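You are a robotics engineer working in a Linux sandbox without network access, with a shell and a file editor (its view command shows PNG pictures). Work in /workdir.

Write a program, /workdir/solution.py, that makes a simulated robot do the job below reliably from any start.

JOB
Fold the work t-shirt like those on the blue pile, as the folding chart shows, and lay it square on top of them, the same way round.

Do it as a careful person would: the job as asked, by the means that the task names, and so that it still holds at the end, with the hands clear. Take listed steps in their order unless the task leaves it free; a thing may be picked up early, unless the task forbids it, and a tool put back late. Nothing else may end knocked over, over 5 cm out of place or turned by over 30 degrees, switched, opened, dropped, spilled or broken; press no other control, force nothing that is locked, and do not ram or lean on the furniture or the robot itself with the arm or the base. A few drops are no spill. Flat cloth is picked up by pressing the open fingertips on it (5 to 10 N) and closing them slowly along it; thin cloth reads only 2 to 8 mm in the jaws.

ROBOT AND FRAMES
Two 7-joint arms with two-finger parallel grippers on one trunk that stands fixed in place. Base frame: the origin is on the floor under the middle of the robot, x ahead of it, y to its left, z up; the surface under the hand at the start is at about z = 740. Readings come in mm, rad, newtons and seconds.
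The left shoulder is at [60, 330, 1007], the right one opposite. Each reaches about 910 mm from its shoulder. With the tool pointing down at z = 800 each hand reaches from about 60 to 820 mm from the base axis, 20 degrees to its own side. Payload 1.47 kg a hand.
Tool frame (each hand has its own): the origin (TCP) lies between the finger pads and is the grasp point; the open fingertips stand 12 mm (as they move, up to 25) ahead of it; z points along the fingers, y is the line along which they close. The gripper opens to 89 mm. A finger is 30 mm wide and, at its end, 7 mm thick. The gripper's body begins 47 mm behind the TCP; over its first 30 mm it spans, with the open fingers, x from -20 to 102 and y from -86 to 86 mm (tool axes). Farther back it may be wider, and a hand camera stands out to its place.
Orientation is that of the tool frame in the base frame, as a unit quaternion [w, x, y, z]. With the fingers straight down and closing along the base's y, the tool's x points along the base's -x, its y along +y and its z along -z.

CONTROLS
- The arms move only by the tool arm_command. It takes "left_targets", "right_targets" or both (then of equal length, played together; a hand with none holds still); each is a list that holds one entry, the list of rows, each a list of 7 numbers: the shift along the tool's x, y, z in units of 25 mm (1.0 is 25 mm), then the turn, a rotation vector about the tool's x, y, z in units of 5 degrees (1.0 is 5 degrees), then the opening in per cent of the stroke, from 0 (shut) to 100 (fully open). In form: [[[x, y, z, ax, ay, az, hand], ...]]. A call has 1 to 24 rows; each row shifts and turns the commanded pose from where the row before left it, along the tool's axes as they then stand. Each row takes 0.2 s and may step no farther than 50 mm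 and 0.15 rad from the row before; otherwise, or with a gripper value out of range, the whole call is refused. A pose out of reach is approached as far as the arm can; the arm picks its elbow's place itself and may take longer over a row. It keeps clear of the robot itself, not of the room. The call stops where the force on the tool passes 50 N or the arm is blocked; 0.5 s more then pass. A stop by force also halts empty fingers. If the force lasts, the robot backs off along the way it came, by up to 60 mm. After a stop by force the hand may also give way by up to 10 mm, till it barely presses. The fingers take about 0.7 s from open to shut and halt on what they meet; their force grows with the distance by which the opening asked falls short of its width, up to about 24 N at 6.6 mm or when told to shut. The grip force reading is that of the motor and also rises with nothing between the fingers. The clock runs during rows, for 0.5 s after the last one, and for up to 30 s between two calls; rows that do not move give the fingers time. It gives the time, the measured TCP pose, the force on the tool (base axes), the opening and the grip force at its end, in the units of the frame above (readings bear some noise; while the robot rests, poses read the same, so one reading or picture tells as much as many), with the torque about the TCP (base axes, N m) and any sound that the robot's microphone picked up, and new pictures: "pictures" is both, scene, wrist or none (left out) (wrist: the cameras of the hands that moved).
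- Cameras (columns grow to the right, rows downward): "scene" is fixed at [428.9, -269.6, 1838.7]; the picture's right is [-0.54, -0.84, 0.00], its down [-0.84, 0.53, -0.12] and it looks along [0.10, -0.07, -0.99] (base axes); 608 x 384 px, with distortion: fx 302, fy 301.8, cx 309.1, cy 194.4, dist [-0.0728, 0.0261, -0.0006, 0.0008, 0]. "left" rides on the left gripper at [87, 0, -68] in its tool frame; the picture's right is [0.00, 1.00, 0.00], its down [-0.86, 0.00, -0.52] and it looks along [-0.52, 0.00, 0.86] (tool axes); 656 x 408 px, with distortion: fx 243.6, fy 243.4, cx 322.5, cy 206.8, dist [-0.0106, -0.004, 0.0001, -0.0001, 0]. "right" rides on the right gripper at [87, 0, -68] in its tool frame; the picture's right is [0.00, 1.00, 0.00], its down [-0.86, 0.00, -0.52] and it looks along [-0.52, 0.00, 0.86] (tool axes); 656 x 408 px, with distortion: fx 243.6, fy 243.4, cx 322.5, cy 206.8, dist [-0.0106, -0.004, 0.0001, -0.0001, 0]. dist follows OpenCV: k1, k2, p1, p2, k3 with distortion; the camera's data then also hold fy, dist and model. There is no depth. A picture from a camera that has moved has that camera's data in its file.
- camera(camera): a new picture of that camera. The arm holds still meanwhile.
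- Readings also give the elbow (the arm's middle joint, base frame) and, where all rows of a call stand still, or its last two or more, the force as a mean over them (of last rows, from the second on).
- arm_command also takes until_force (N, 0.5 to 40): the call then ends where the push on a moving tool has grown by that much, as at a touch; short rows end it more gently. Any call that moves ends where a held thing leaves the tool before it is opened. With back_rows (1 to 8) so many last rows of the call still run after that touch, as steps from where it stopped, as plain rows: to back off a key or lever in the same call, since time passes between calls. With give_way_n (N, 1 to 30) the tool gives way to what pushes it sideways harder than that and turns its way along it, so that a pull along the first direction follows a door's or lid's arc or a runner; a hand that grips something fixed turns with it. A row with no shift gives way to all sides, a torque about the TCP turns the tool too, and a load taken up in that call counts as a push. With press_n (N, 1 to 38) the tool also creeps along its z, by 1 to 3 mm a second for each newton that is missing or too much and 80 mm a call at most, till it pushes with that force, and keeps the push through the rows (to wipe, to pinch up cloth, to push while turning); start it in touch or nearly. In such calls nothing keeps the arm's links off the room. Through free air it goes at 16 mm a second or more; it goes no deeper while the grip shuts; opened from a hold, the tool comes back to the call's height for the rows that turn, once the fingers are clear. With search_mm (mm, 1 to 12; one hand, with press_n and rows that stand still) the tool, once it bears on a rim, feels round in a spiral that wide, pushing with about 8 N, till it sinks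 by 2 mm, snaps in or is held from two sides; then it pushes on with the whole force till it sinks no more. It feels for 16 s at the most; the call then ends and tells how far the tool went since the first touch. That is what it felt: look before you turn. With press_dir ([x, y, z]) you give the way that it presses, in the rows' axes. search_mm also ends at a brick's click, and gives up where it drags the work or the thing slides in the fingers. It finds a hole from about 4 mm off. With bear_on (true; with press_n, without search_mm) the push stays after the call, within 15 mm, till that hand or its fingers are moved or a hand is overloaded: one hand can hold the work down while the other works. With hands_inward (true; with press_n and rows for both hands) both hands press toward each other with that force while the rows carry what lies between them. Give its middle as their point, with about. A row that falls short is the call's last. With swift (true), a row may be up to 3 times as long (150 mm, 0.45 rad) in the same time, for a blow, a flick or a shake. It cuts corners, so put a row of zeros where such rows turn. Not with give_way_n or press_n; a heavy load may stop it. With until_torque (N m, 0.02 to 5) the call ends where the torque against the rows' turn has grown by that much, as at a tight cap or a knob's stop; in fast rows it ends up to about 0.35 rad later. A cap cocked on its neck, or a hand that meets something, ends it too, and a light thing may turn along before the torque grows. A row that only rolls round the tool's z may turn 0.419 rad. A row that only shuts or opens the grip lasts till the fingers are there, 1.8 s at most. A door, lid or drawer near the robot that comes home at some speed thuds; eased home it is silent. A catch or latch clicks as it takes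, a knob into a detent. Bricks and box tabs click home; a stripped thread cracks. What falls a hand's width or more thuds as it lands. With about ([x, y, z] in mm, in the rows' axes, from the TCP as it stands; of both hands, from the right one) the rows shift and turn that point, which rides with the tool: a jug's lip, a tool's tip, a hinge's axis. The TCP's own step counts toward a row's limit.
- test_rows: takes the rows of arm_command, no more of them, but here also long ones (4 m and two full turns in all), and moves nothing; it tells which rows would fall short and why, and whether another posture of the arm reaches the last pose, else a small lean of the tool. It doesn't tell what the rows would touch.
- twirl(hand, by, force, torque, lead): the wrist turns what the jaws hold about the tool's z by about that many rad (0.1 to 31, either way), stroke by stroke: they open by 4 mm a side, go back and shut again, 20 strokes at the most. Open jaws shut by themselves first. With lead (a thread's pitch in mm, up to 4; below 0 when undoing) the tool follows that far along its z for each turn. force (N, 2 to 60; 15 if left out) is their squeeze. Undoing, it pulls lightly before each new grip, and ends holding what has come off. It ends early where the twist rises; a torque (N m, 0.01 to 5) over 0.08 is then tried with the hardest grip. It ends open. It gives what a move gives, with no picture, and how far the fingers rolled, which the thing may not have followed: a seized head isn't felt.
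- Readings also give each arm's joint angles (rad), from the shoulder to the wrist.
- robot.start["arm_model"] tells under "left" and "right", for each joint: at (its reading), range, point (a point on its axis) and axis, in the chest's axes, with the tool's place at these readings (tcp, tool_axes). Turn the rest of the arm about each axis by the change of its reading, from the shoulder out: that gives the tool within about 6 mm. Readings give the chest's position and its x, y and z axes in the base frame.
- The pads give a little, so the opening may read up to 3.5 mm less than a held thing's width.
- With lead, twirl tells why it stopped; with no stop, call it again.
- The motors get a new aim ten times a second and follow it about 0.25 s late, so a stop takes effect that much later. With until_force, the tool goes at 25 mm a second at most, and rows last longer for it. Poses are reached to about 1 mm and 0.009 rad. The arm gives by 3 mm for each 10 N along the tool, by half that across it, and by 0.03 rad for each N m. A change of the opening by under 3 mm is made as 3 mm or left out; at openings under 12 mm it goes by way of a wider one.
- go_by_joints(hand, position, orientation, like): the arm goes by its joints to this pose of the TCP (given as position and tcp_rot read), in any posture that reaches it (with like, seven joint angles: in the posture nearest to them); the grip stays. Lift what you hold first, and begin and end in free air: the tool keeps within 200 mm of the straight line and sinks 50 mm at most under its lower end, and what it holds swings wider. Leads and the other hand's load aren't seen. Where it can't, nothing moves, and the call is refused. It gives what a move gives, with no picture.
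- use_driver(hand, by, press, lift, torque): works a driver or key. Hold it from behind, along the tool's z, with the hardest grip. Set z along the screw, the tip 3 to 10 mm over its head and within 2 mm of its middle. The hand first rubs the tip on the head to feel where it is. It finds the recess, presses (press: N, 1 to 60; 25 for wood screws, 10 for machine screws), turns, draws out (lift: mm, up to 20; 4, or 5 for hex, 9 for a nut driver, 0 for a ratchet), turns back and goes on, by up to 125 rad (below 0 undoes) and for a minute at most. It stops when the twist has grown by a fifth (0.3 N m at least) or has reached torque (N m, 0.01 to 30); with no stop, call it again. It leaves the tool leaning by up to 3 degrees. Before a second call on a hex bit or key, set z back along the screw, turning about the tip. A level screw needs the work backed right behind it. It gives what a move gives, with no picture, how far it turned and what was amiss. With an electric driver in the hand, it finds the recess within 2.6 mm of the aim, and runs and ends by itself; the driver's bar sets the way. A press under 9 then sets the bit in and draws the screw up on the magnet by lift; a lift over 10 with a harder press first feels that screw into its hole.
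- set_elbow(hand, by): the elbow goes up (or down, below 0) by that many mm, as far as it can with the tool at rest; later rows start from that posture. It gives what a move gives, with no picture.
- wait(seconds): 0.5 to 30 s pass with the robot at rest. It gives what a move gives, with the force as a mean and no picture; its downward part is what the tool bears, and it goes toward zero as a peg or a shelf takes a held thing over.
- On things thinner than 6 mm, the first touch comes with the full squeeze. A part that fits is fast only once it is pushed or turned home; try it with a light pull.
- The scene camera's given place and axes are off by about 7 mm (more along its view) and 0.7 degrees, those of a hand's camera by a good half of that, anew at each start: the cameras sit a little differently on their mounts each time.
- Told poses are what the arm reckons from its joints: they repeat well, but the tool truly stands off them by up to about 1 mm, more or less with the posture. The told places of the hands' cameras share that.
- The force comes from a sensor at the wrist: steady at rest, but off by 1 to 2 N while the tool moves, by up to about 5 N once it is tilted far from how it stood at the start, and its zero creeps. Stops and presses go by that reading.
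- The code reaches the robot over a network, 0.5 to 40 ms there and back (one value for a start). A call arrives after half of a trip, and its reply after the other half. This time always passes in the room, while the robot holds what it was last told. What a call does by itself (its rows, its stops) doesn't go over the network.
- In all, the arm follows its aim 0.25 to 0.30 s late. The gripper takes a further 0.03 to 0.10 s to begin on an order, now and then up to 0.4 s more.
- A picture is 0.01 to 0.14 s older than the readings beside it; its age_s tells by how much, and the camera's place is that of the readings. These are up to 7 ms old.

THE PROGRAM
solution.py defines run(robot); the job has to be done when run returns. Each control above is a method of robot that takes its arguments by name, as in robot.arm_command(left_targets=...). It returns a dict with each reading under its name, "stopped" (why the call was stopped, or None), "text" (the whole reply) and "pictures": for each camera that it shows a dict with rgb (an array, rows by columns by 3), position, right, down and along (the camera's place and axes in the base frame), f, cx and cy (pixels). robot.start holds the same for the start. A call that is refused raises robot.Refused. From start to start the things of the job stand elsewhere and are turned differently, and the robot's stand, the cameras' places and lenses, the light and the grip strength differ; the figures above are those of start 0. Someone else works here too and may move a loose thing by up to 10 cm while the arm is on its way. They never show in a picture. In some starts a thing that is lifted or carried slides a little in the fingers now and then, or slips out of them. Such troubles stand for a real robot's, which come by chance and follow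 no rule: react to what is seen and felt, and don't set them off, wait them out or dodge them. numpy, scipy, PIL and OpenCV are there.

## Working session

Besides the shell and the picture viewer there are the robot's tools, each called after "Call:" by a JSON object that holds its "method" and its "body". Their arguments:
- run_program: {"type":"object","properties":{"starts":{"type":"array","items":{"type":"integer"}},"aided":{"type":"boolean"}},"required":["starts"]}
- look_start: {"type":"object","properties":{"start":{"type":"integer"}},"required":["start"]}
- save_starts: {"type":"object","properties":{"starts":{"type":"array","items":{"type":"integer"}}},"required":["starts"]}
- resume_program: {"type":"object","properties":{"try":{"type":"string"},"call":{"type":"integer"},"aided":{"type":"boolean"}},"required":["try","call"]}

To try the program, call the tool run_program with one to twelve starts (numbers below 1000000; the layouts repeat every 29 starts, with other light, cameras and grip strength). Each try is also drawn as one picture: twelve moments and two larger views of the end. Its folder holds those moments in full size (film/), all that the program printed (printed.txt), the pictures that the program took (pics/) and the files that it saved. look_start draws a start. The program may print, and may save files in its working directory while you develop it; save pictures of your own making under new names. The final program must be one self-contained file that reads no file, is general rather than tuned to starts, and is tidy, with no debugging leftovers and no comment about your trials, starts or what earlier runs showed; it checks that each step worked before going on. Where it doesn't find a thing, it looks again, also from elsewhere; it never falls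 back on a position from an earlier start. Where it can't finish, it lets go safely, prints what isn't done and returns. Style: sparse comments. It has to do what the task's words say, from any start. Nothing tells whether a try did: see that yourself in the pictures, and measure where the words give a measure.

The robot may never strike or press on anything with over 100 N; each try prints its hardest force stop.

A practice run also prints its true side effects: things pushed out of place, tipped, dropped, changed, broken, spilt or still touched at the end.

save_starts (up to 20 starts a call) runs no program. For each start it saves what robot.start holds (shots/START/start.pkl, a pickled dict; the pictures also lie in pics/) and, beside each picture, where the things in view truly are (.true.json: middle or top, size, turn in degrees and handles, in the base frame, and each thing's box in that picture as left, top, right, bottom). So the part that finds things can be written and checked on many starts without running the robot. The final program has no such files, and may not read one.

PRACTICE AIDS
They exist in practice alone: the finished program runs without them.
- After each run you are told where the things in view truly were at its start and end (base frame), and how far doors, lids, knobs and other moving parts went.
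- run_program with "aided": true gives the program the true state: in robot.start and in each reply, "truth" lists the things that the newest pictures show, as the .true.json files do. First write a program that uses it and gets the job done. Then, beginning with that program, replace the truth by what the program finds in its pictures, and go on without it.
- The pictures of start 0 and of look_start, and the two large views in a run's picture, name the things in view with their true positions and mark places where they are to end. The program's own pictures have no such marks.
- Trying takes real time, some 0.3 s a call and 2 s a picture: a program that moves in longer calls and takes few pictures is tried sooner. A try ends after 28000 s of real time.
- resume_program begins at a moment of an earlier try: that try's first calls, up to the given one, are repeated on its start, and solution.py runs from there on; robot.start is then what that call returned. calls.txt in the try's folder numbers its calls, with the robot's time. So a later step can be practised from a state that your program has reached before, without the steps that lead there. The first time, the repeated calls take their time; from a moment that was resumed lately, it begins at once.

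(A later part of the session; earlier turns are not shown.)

View /workdir/v/b.png

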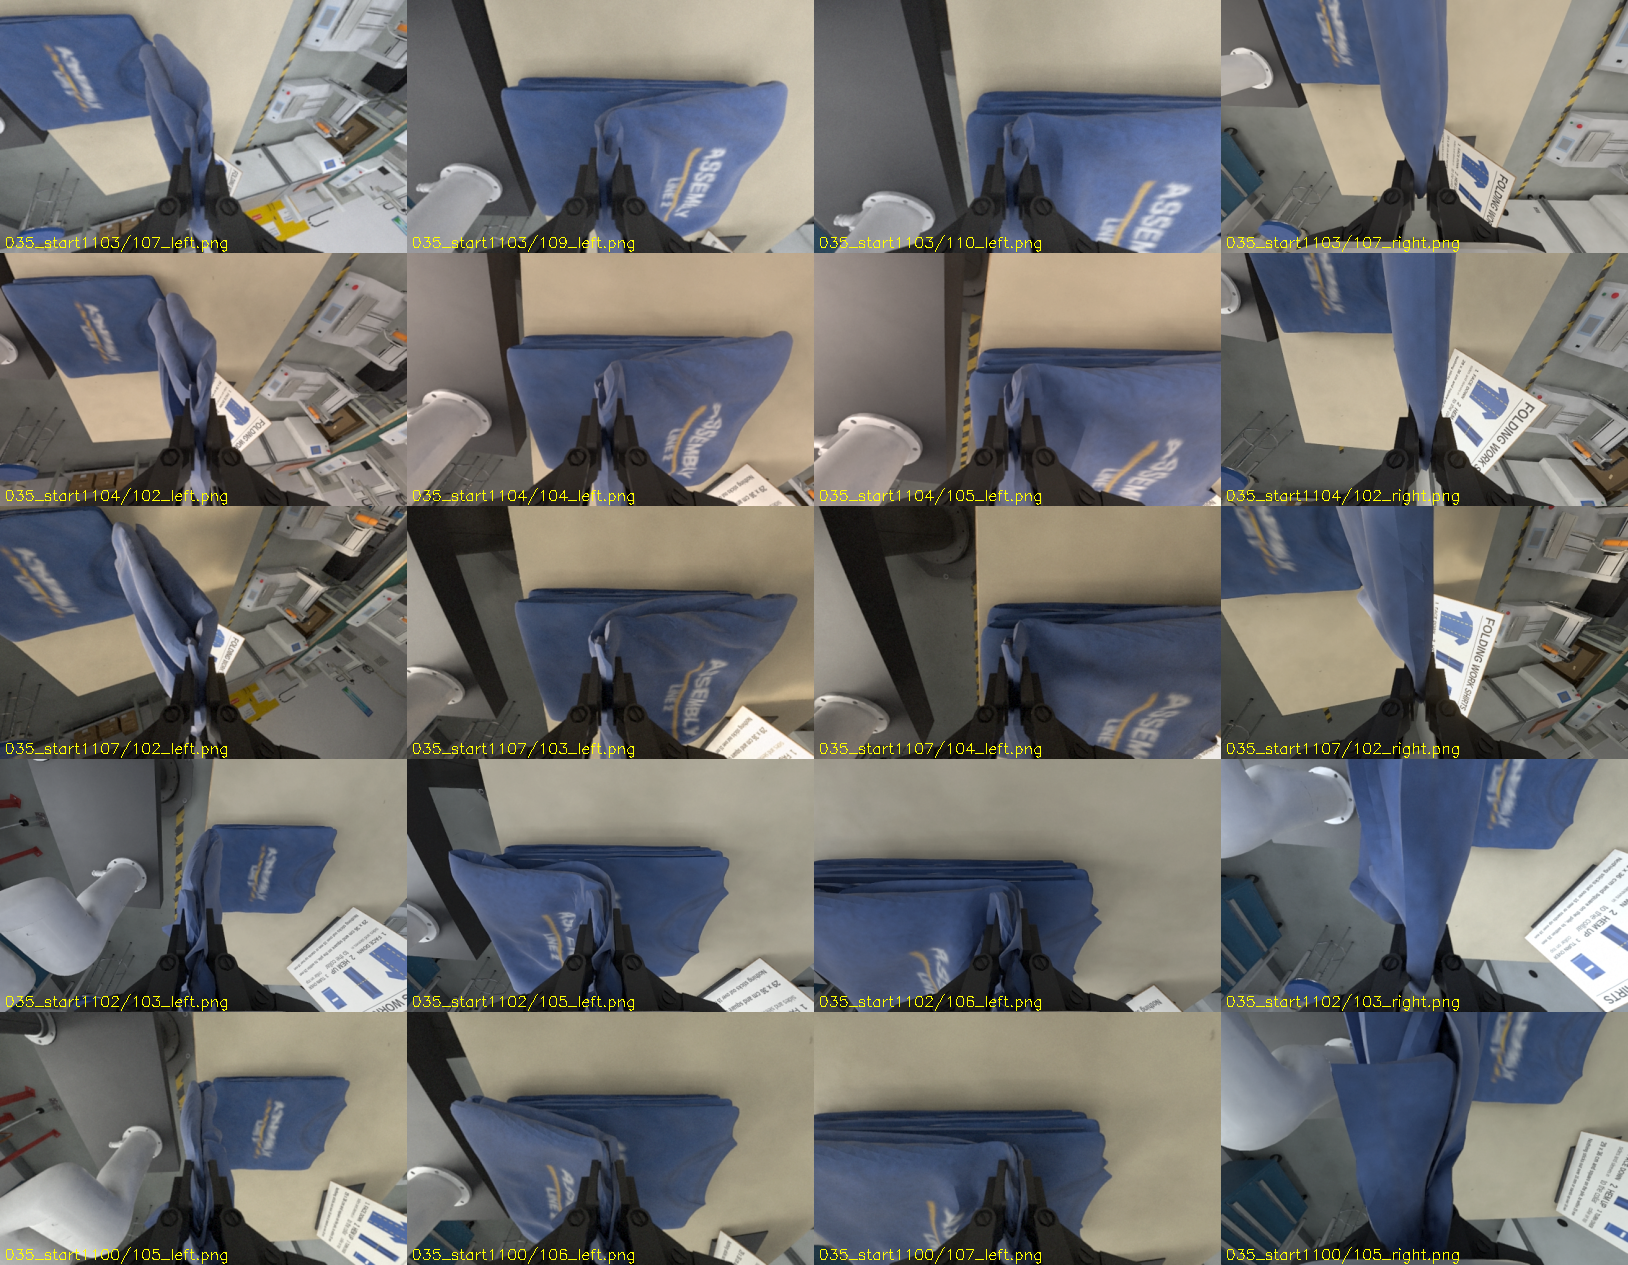

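View /workdir/v/a.png

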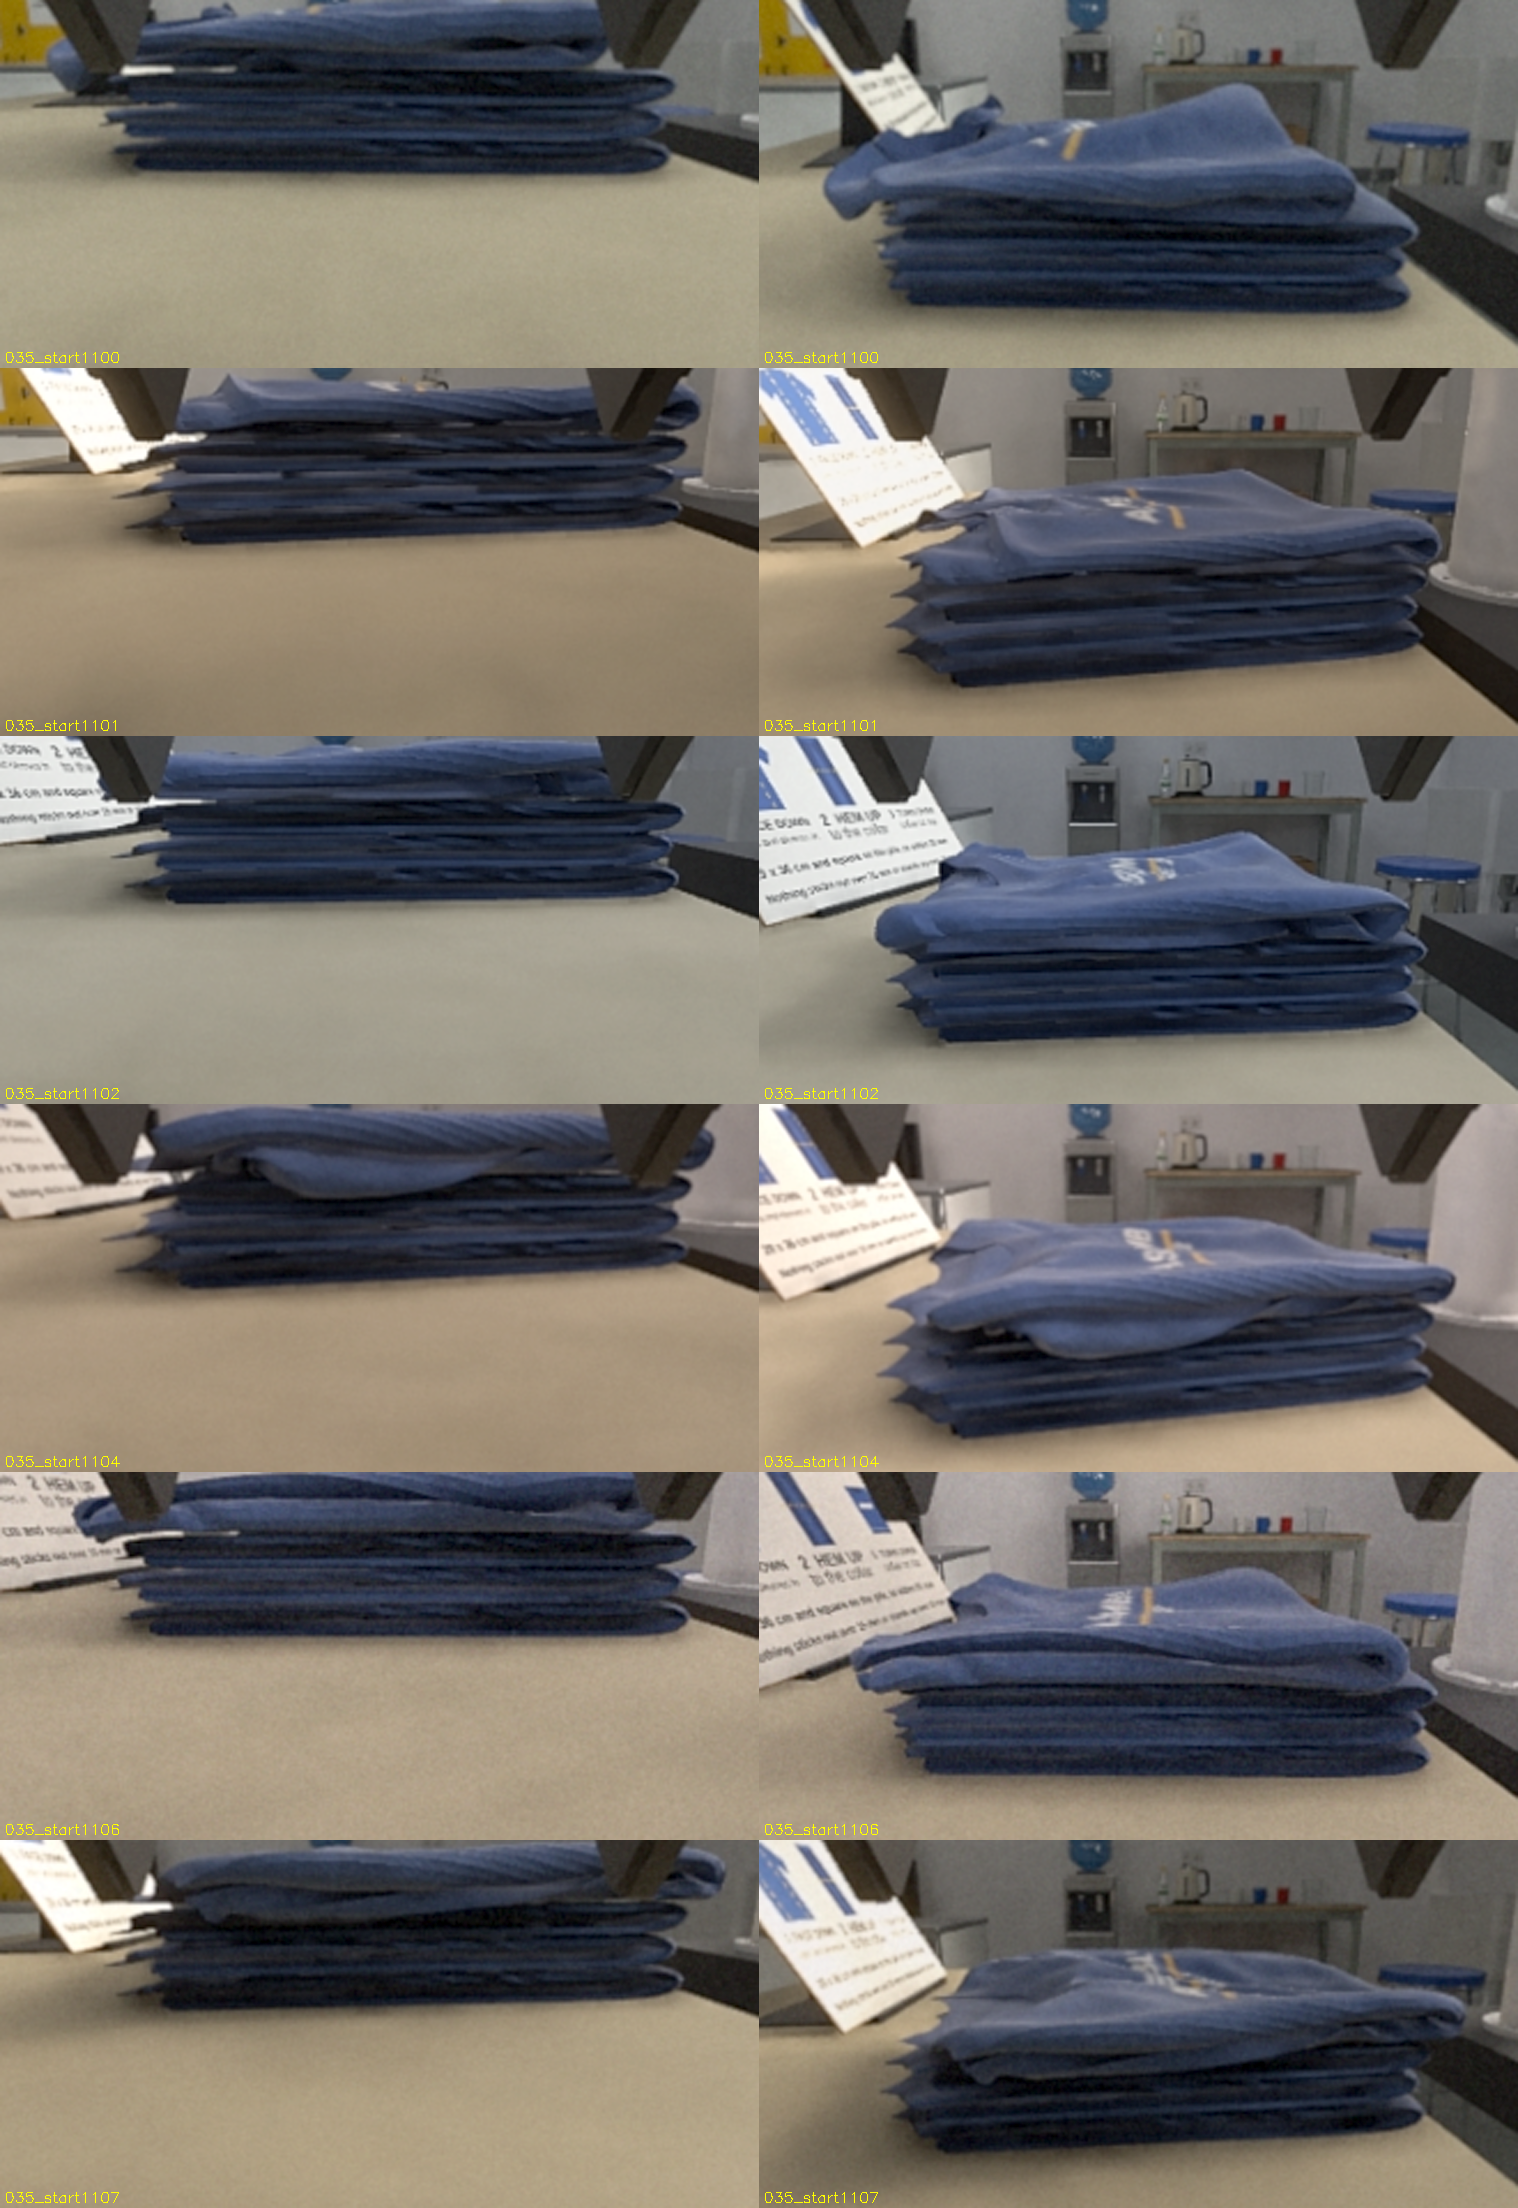

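```bash
cd /workdir/dev; ls; cat p0_head.py p1_arms.py
```

```text
chain.py
dbg.py
e1.py
e10.py
e2.py
e3.py
e4.py
e5.py
e6.py
e7.py
e8.py
e9.py
fin.py
fin2.py
lg.sh
lib0.py
mk.sh
mo.py
mock.py
off.py
ov.py
p0_head.py
p1_arms.py
p2_eyes.py
p3_find.py
p4_hands.py
pk.py
pv.py
raw.py
starts.json
t1.py
t2.py
t3.py
t4.py
t5.py
t6.py
t7.py
tail.py
tl.py
x1.py
x2.py
x3.py
x4.py
x5.py
x6.py
"""Fold the work t-shirt as the chart shows and lay it on the pile.

Lengths are mm and angles degrees, in the base frame, unless said otherwise.
"""
import math
import re

import cv2
import numpy as np
from scipy import ndimage
from scipy.optimize import least_squares, minimize
from scipy.spatial.transform import Rotation

HANDS = ("left", "right")
SHOULDER = {"left": np.array([60.0, 330.0, 1007.0]), "right": np.array([60.0, -330.0, 1007.0])}
MID_YAW = {"left": 168.0, "right": -168.0}
TABLE = 740.0
OPEN = 89.0


class Trouble(Exception):
    """A step did not work."""


def unit(angle):
    return np.stack([np.cos(np.radians(angle)), np.sin(np.radians(angle))], -1)


def heading(v):
    return math.degrees(math.atan2(v[1], v[0]))


def wrap(angle, middle=0.0, period=360.0):
    return (angle - middle + period / 2) % period - period / 2 + middle


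def length(v):
    return np.linalg.norm(v, axis=-1)


# ---------------------------------------------------------------- arms

def pose(xy, z, yaw, gap, lean=(0.0, 0.0)):
    """Middle of the fingertips, turn about the vertical, jaw gap, and the way the tips lean."""
    return np.array([xy[0], xy[1], z, yaw, gap, lean[0], lean[1]], float)


def changed(p, shift=(0.0, 0.0), z=None, yaw=None, gap=None, lean=None):
    return pose(p[:2] + shift, p[2] if z is None else z, p[3] if yaw is None else yaw,
                p[4] if gap is None else gap, p[5:] if lean is None else lean)


def tip_length(gap):
    return np.interp(gap, [0, 30, 45, 60, 75, OPEN], [24.6, 24.6, 23.6, 21.0, 17.0, 12.5])


def tool_axis(lean):
    size = np.radians(length(lean))[..., None]
    return np.concatenate([np.radians(lean) * np.sinc(size / np.pi), -np.cos(size)], -1)


def reach(hand, poses):
    """The outward way, the lean that the reach demands along it, and how far poses still lie beyond reach."""
    poses = np.atleast_2d(poses)
    tips, back = poses[:, :3] - SHOULDER[hand], 247.0 + tip_length(poses[:, 4])
    outward = tips[:, :2] / length(tips[:, :2])[:, None]
    extra = np.arange(0.0, 110.0, 0.5)
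    axis = tool_axis(poses[:, None, 5:] + extra[:, None] * outward[:, None])
    wrist = tips[:, None] - back[:, None, None] * axis
    along = (wrist * axis).sum(-1)
    stretch = np.hypot(along, length(wrist - along[..., None] * axis) - 76.0)
    allowed = -axis[..., 2] > np.cos(np.radians(np.minimum(42.0 + 0.4 * (poses[:, 2:3] - TABLE), 110.0)))
    stretch[:, 1:][~allowed[:, 1:]] = np.inf
    cramped = np.clip(200.0 - length(wrist[:, 0, :2]), 0.0, 120.0) * (tips[:, 2] < 0)
    lean = extra[np.maximum(stretch, 628.0).argmin(1)] - np.degrees(cramped / back)
    return outward, lean, np.maximum(stretch.min(1) - 630.0, 0.0)


def tool_poses(hand, poses):
    """TCP positions and rotations for poses; the tool leans as far as the reach demands."""
    poses = np.atleast_2d(poses)
    outward, more, beyond = reach(hand, poses)
    lean = poses[:, 5:] + more[:, None] * outward
    reached = poses[:, :3] - np.c_[beyond[:, None] * outward, 0 * beyond]
    tilt = Rotation.from_rotvec(np.c_[lean[:, 1], -lean[:, 0], 0 * more], degrees=True)
    turn = tilt * Rotation.from_euler("z", poses[:, 3], degrees=True) * Rotation.from_rotvec([0, np.pi, 0])
    return reached - tip_length(poses[:, 4])[:, None] * tool_axis(lean), turn


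def standing(hand, p, level):
    """The pose at the height that puts the lowest finger corner at a level."""
    axes = tool_poses(hand, changed(p, z=level))[1][0].as_matrix()
    return changed(p, z=level + 14.0 * abs(axes[2, 0]) + (p[4] / 2 + 7.0) * abs(axes[2, 1]))


def jaw_yaw(hand, closing, camera):
    """Yaw that closes the jaws along one heading, with the camera nearest to another."""
    yaw = wrap(closing + 90.0, camera + 180.0, 180.0)
    return wrap(yaw, MID_YAW[hand])


class Arms:
    """Plays paths of poses as rows and keeps track of where the hands were sent."""

    def __init__(self, robot):
        self.robot, self.reply = robot, robot.start
        self.sent = {h: self.measured(h) for h in HANDS}
        self.at = {h: self.read_pose(h, MID_YAW[h], self.gap(h)) for h in HANDS}

    def measured(self, hand):
        w, x, y, z = self.reply[hand + "_tcp_rot"]
        return np.array(self.reply[hand + "_position"], float), Rotation.from_quat([x, y, z, w])

    def gap(self, hand):
        return self.reply[hand + "_width"]

    def force(self, hand):
        return np.array(self.reply[hand + "_wrist_force"], float)

    def torque(self, hand):
        return 1000.0 * np.array(self.reply[hand + "_ft_torque"], float)

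    def read_pose(self, hand, near_yaw, gap):
        place, turn = self.measured(hand)
        axis = turn.apply([0, 0, 1])
        lean = unit(heading(axis)) * math.degrees(math.acos(np.clip(-axis[2], -1, 1)))
        upright = Rotation.from_rotvec([-lean[1], lean[0], 0], degrees=True) * turn
        tip = place + tip_length(gap) * axis
        return pose(tip, tip[2], wrap(heading(upright.apply([-1, 0, 0])), near_yaw), gap, lean)

    def miss(self, hand):
        return length(self.measured(hand)[0] - tool_poses(hand, self.at[hand])[0][0])

    def sample(self, start, goals, step, least):
        """Poses from start to goals, spaced so that no row is too long for any hand."""
        share = np.linspace(0, 1, 25)
        cost = np.full(24, 1e-6)
        for h, goal in goals.items():
            places, turns = tool_poses(h, start[h] + share[:, None] * (goal - start[h]))
            angles = (turns[:-1].inv() * turns[1:]).magnitude()
            roll_only = abs(goal[3] - start[h][3]) / 24 * math.pi / 180
            cost = np.maximum(cost, np.maximum(length(np.diff(places, axis=0)) / step,
                                               np.maximum(angles, roll_only) / 0.13))
        total = np.r_[0, np.cumsum(cost)]
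        count = max(least, math.ceil(total[-1] - 0.02))
        shares = np.interp(np.linspace(0, total[-1], count + 1)[1:], total, share)
        return [{h: start[h] + s * (goals[h] - start[h]) for h in goals} for s in shares]

    def move(self, *legs, step=46.0, pictures=None, **options):
        """Each leg maps hands to poses, and may hold its own "step" and least number of "rows"."""
        hands = [h for h in HANDS if any(h in leg for leg in legs)]
        here, path = {h: self.at[h] for h in hands}, []
        for leg in legs:
            goals = {h: leg.get(h, here[h]) for h in hands}
            path += self.sample(here, goals, leg.get("step", step), leg.get("rows", 1))
            here = goals
        shortfalls = 0
        while path:
            done = self.send(path[:24], pictures if len(path) <= 24 else None, options)
            if self.reply["stopped"] and "out of reach" not in self.reply["stopped"]:
                if "until_force" in options:
                    return self.reply
                raise Trouble("a move was stopped: " + self.reply["stopped"])
            shortfalls += done < len(path[:24])
            if shortfalls > 5:
                raise Trouble("an arm cannot get where it should")
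            path = path[done + 2 * (done < len(path[:24])):] or path[-1:] * (done < len(path[:24]))
        return self.reply

    def send(self, path, pictures, options):
        """One call; gives how many poses of the path were passed."""
        hands = list(path[0])
        aims = {h: tool_poses(h, [p[h] for p in path]) for h in hands}
        rows, trace, passed = {h: [] for h in hands}, {h: [self.sent[h]] for h in hands}, []
        for k, poses in enumerate(path):
            shift = {h: aims[h][0][k] - trace[h][-1][0] for h in hands}
            turn = {h: (trace[h][-1][1].inv() * aims[h][1][k]).as_rotvec() for h in hands}
            parts = max(1, *(math.ceil(max(length(shift[h]) / 49.5, length(turn[h]) / 0.148)) for h in hands))
            for part in range(min(parts, 24 - len(passed))):
                for h in hands:
                    place, axes = trace[h][-1]
                    rows[h].append([*axes.inv().apply(shift[h] / parts) / 25.0, *np.degrees(turn[h] / parts) / 5.0,
                                    np.clip(100.0 * poses[h][4] / OPEN, 0.0, 100.0)])
                    trace[h].append((place + shift[h] / parts, axes * Rotation.from_rotvec(turn[h] / parts)))
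                passed.append(k + (part == parts - 1))
        targets = {h + "_targets": [np.array(rows[h]).tolist()] for h in hands}
        self.reply = self.robot.arm_command(**targets, **options, **({"pictures": pictures} if pictures else {}))
        short = dict(re.findall(r"(left|right) hand out of reach.*?row (\d+)", self.reply["text"]))
        last = min(map(int, short.values()), default=len(passed))
        for h in hands:
            self.at[h] = path[max(passed[last - 1], 1) - 1][h]
            (place, axes), (aim, aim_axes) = self.measured(h), trace[h][last]
            if h in short:
                self.sent[h] = place, axes
            elif self.reply["stopped"] and not short:
                self.sent[h] = place, axes
                self.at[h] = self.read_pose(h, self.at[h][3], self.at[h][4])
            elif length(self.force(h)) < 2.5:
                self.sent[h] = (aim + place) / 2, aim_axes * Rotation.from_rotvec((aim_axes.inv() * axes).as_rotvec() / 2)
            else:
                self.sent[h] = aim, aim_axes
        return passed[last - 1]

    def reposture(self, hand, goal):
        """Go to a pose in free air with the elbow straight above the arm."""
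        (place,), turn = tool_poses(hand, goal)
        side = -1.0 if hand == "left" else 1.0
        bearing = heading(place - SHOULDER[hand])
        like = [math.radians(side * bearing), -0.1, 0.0, 1.7, 0.0, 1.5,
                math.radians(side * (bearing - goal[3]) - 180.0)]
        x, y, z, w = turn[0].as_quat().tolist()
        try:
            self.reply = self.robot.go_by_joints(hand=hand, position=place.tolist(), orientation=[w, x, y, z], like=like)
        except self.robot.Refused:
            return self.move({hand: goal})
        self.sent[hand] = self.measured(hand)
        self.at[hand] = changed(goal, gap=self.at[hand][4])
        return self.reply
```

```bash
cd /workdir/dev; cat p2_eyes.py p3_find.py
```

```text
# ---------------------------------------------------------------- cameras

CAMERA_PLACE = np.array([86.5, 0.0, -68.4])
CAMERA_AXES = np.array([[0, 1, 0], [-0.8561, 0, -0.5168], [-0.5168, 0, 0.8561]])
CELL = 2.0
ORIGIN = np.array([100.0, -1000.0])
GRID = ORIGIN + CELL * np.stack(np.mgrid[:476, :876], -1).astype(np.float32)


def pixels(picture, points):
    """Pixel places of points given in a camera's axes."""
    depth = np.maximum(points[..., 2:], 1.0)
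    xy = np.clip(points[..., :2] / depth, -2.0, 2.0)
    r2 = (xy * xy).sum(-1, keepdims=True)
    k1, k2 = picture["dist"][:2]
    return xy * (1 + k1 * r2 + k2 * r2 * r2) * [picture["f"], picture["fy"]] + [picture["cx"], picture["cy"]]


def probe(image, uv):
    return ndimage.map_coordinates(image, [uv[..., 1], uv[..., 0]], order=1, mode="nearest")


def in_camera(points, mount):
    """Tool-frame points in the axes of a hand camera that is off its mount by (shift, turn)."""
    return (points - CAMERA_PLACE - mount[:3]) @ CAMERA_AXES.T @ Rotation.from_rotvec(mount[3:]).as_matrix()


def find_mount(picture):
    """How a hand camera sits on its mount, from the outline of the open fingers in its picture."""
    edges = [((12, 45.1, 11.9), (-12, 45.1, 11.9), 10), ((-15.6, 45.1, 8), (-15.6, 45.1, -15), 10),
             ((14.2, 48.1, 11.9), (14.2, 51.1, 11.9), 5), ((15, 52.2, 9), (15, 52.2, -2), 7)]
    points = np.concatenate([np.linspace(a, b, n) * [1, s, 1] for s in (1, -1) for a, b, n in edges])
    ways = np.concatenate([np.tile(np.subtract(b, a) * [1, s, 1], (n, 1)) for s in (1, -1) for a, b, n in edges])

    def seen(p, mount=np.zeros(6)):
        return pixels(picture, in_camera(p, mount))

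    normal = (seen(points + 0.01 * ways) - seen(points))[:, ::-1] * [1, -1]
    inside = seen(np.sign(points) * [0, 46, 0] + [5, 0, 0])
    normal *= (np.sign(((seen(points) - inside) * normal).sum(1)) / length(normal))[:, None]
    light = picture["rgb"].max(2).astype(np.float32)
    soft, sharp = cv2.GaussianBlur(np.log(light + 8), (0, 0), 1.5), cv2.GaussianBlur(light, (0, 0), 0.7)
    shifts = np.mgrid[-14:14.1:1.4, -14:14.1:1.4, -14:14.1:1.4].reshape(3, -1).T
    uv = seen(points - shifts[:, None])
    contrast = np.clip(probe(soft, uv + 2.5 * normal) - probe(soft, uv - 2.5 * normal), -0.3, 0.6).mean(1)
    if contrast.max() < 0.4:
        return None
    mount, span = np.r_[shifts[contrast.argmax()], 0, 0, 0], np.arange(-4, 4.01, 0.25)
    for _ in range(2):
        line = seen(points, mount)[:, None] + span[:, None] * normal[:, None]
        rise = probe(sharp, line + normal[:, None]) - probe(sharp, line - normal[:, None])
        weight = np.clip(rise - 0.6 * rise.max(1, keepdims=True), 0, None)[..., None] + 1e-9
        edge = (weight * line).sum(1) / weight.sum(1)
        mount = least_squares(lambda m: np.r_[((seen(points, m) - edge) * normal).sum(1), m[:3] / 8, m[3:] / 0.005],
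                              mount, loss="soft_l1", f_scale=0.5).x
    return mount


class View:
    """One picture of a hand camera, with the camera's place corrected for its mount."""

    def __init__(self, picture, mount, gap=OPEN):
        self.picture = picture
        told = np.array([picture["right"], picture["down"], picture["along"]])
        self.place = picture["position"] + mount[:3] @ CAMERA_AXES.T @ told
        self.axes = Rotation.from_rotvec(mount[3:]).as_matrix().T @ told
        self.rgb = picture["rgb"].astype(np.float32)
        self.clear = np.full(self.rgb.shape[:2], 255, np.uint8)
        for s in (1, -1):
            tip = tip_length(gap) + 2.5
            finger = np.array([(x, s * (gap / 2 + y), z) for x in (-19, 19) for y, z in ((-2, tip), (12, tip), (-2, -40), (40, -40))])
            cv2.fillConvexPoly(self.clear, cv2.convexHull(pixels(picture, in_camera(finger, mount)).astype(np.int32)), 0)
        self.clear[335:] = 0
        self.clear = cv2.erode(self.clear, np.ones((5, 5), np.uint8), borderValue=0)

    def project(self, xy, z):
        points = np.concatenate([xy, np.broadcast_to(z, xy.shape[:-1])[..., None]], -1)
        return pixels(self.picture, (points - self.place) @ self.axes.T)


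def cells(xy):
    return (np.asarray(xy) - ORIGIN)[..., ::-1] / CELL


class Plan:
    """A top view of the plane at height z, each place taken from the picture that sees it most squarely."""

    def __init__(self, views, z=TABLE + 4):
        self.views = views
        self.rgb = np.zeros(GRID.shape[:2] + (3,), np.float32)
        self.cloth = np.zeros(GRID.shape[:2], bool)
        best = np.zeros(GRID.shape[:2])
        for view in views:
            uv = view.project(GRID, z).astype(np.float32)
            rgb = cv2.remap(view.rgb, uv, None, cv2.INTER_LINEAR)
            clear = cv2.remap(view.clear, uv, None, cv2.INTER_NEAREST) > 0
            worth = clear / np.hypot(length(GRID - view.place[:2]), 0.5 * (view.place[2] - z))
            take = worth > best
            self.rgb[take], self.cloth[take], best[take] = rgb[take], is_blue(rgb, clear)[take], worth[take]
        self.seen = best > 0
        self.cloth = ndimage.binary_opening(self.cloth, iterations=1)


def is_blue(rgb, valid):
    red, green, blue = np.moveaxis(cv2.GaussianBlur(rgb, (0, 0), 0.6), -1, 0)
    tint = (blue - red) / (red + green + blue + 20)
    cloth, table = valid & (tint > 0.08) & (blue > 1.12 * green), valid & (tint < -0.01)
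    if cloth.sum() < 200 or table.sum() < 200:
        return cloth
    limit = 0.6 * np.median(tint[table]) + 0.4 * np.median(tint[cloth])
    return valid & (tint > max(limit, 0.03)) & (blue > 1.04 * green)


# ---------------------------------------------------------------- finding things

# The flat shirt: across from its middle, and down from the collar's points.
TOP_LINE = np.array([(0, 20), (45, 15), (79, 0), (200, 83), (356, 208)], float)
LAID_LINE = np.array([(0, 22), (45, 16), (78, 0), (110, 20), (140, 32), (200, 54)], float)
HALF_BODY = 236.0
BODY_LENGTH = 675.0
PILE_LINE = np.array([(0, 13), (40, 10), (67, 0), (85, 16), (130, 29)], float)
HALF_PILE = 140.0
PILE_LENGTH = 362.0
PILE_TOP = TABLE + 59


class Frame:
    """Garment coordinates: a runs to the left when looking toward the collar, b toward the hem."""

    def __init__(self, origin, angle):
        self.origin, self.angle = np.array(origin, float), angle
        self.up, self.left = unit(angle), unit(angle + 90)

    def at(self, a, b):
        return self.origin + np.multiply.outer(a, self.left) - np.multiply.outer(b, self.up)

    def of(self, xy):
        return np.stack([(xy - self.origin) @ self.left, (self.origin - xy) @ self.up], -1)


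def blobs(plan, least=300e2):
    """Cloth regions of at least that area, largest first."""
    labels, count = ndimage.label(plan.cloth)
    masks = [ndimage.binary_fill_holes(labels == k) for k in 1 + np.flatnonzero(
        np.bincount(labels.ravel(), minlength=count + 1)[1:] * CELL ** 2 > least)]
    return sorted(masks, key=np.sum, reverse=True)


def depth_map(mask):
    """Distance into a region from its outline; negative outside."""
    inside, outside = (cv2.distanceTransform(m.astype(np.uint8), cv2.DIST_L2, 5) for m in (mask, ~mask))
    return CELL * np.where(mask, inside - 0.5, 0.5 - outside)


def outline_along(depth, start, way, span=70.0):
    """Where the region ends, going from start along a unit direction; None if not within span."""
    steps = np.arange(-span, span, 0.5)
    inside = probe(depth, cells(start + steps[:, None] * way)) > 0
    ends = steps[:-1][inside[:-1] & ~inside[1:]]
    return start + way * ends[np.abs(ends).argmin()] if len(ends) else None


def table_edges(plan):
    """The x of the table's near edge and the y of its left edge."""
    red = np.where(plan.seen & ~plan.cloth, np.log(plan.rgb[..., 0] + 10), np.nan)
    xs, ys = GRID[2:-2, 0, 0], GRID[0, 2:-2, 1]
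    ahead = np.nan_to_num(red[4:] - red[:-4])[:, (GRID[0, :, 1] > -600) & (GRID[0, :, 1] < 400)].clip(0, 0.4).mean(1)
    aside = np.nan_to_num(red[:, :-4] - red[:, 4:])[(GRID[:, 0, 0] > 350) & (GRID[:, 0, 0] < 850)].clip(0, 0.4).mean(0)
    return xs[(xs < 420) & (ahead > 0.2)].max(initial=xs[0]) - CELL, ys[(ys > 350) & (aside > 0.2)].min(initial=ys[-1]) + CELL


def top_line(reach, line=TOP_LINE):
    """Points and outward normals along the shirt's top outline, out to a = +-reach."""
    a = np.arange(-reach, reach + 1.0, 10.0)
    b = np.interp(np.abs(a), *line.T)
    normal = np.c_[np.gradient(b, a), -np.ones_like(a)]
    return np.c_[a, b], normal / length(normal)[:, None]


def find_shoulders(mask):
    """The frame that puts collar, shoulders and sleeve tops on the region's outline, and the share that fits."""
    depth = depth_map(mask)
    points, normal = top_line(330)

    def fit(frame, width):
        off = [probe(depth, cells(frame.at(*(points + s * normal).T))) + s for s in (-12, 12)]
        return np.exp(-0.5 * (off[0] ** 2 + off[1] ** 2) / width ** 2).mean()

    rim = GRID[::3, ::3][np.abs(depth[::3, ::3]) < 3]
    options = []
    for angle in range(0, 360, 4):
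        frame = Frame((0, 0), angle)
        origins = rim - frame.at(*TOP_LINE[2])
        off = [probe(depth, cells(origins[:, None] + frame.at(*(points + s * normal)[::2].T))) + s for s in (-12, 12)]
        score = np.exp(-0.5 * (off[0] ** 2 + off[1] ** 2) / 12 ** 2).mean(1)
        options.append((score.max(), *origins[score.argmax()], angle))
    fits = [minimize(lambda v: -fit(Frame(v[:2], v[2]), 7.0), v[1:], method="Nelder-Mead",
                     options={"initial_simplex": v[1:] + np.r_[np.zeros((1, 3)), np.diag([5, 5, 2])], "xatol": 0.1, "fatol": 1e-3})
            for v in np.array(sorted(options, reverse=True)[:8])]
    best = min(fits, key=lambda f: f.fun)
    return Frame(best.x[:2], wrap(best.x[2])), -best.fun


def fit_outline(depth, guess, points, normal, width=8.0):
    """The frame near the guess that puts the points on a region's outline, and the share that fits."""
    def fit(v, width):
        frame = Frame(v[:2], v[2])
        off = [probe(depth, cells(frame.at(*(points + s * normal).T))) + s for s in (-6, 6)]
        return -np.exp(-0.25 * (off[0] ** 2 + off[1] ** 2) / width ** 2).mean()

    v = np.r_[guess.origin, guess.angle]
    for w in (3 * width, width):
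        best = minimize(fit, v, args=(w,), method="Nelder-Mead",
                        options={"initial_simplex": v + np.r_[np.zeros((1, 3)), np.diag([6, 6, 1.5])], "xatol": 0.05, "fatol": 1e-4})
        v = best.x
    return Frame(v[:2], v[2]), -best.fun


def side(a, first, last):
    """Points and outward normals along one side of a garment."""
    b = np.arange(first, last + 1.0, 20.0)
    return np.c_[0 * b + a, b], np.c_[0 * b + np.sign(a), 0 * b]


def joined(*parts):
    return [np.concatenate(p) for p in zip(*parts)]


def across(b, reach, sign):
    """Points and outward normals along a line across a garment."""
    a = np.arange(-reach, reach + 1.0, 20.0)
    return np.c_[a, 0 * a + b], np.c_[0 * a, 0 * a + sign]



def find_pile(views):
    """The frame of the top shirt on the pile, and the share of its outline that fits."""
    outline = joined(top_line(125, PILE_LINE), side(HALF_PILE, 50, 340), side(-HALF_PILE, 50, 340), across(PILE_LENGTH, 120, 1))
    fits = [(None, 0.0)]
    for mask in blobs(Plan(views, PILE_TOP - 20), 700e2):
        middle, _, angle = cv2.minAreaRect(GRID[mask].astype(np.float32))
        depth = depth_map(mask)
        for turn in angle + np.arange(0, 360, 90):
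            fits.append(fit_outline(depth, Frame(middle + unit(turn) * PILE_LENGTH / 2, wrap(turn)), *outline, width=5.0))
    return max(fits, key=lambda f: f[1])
```

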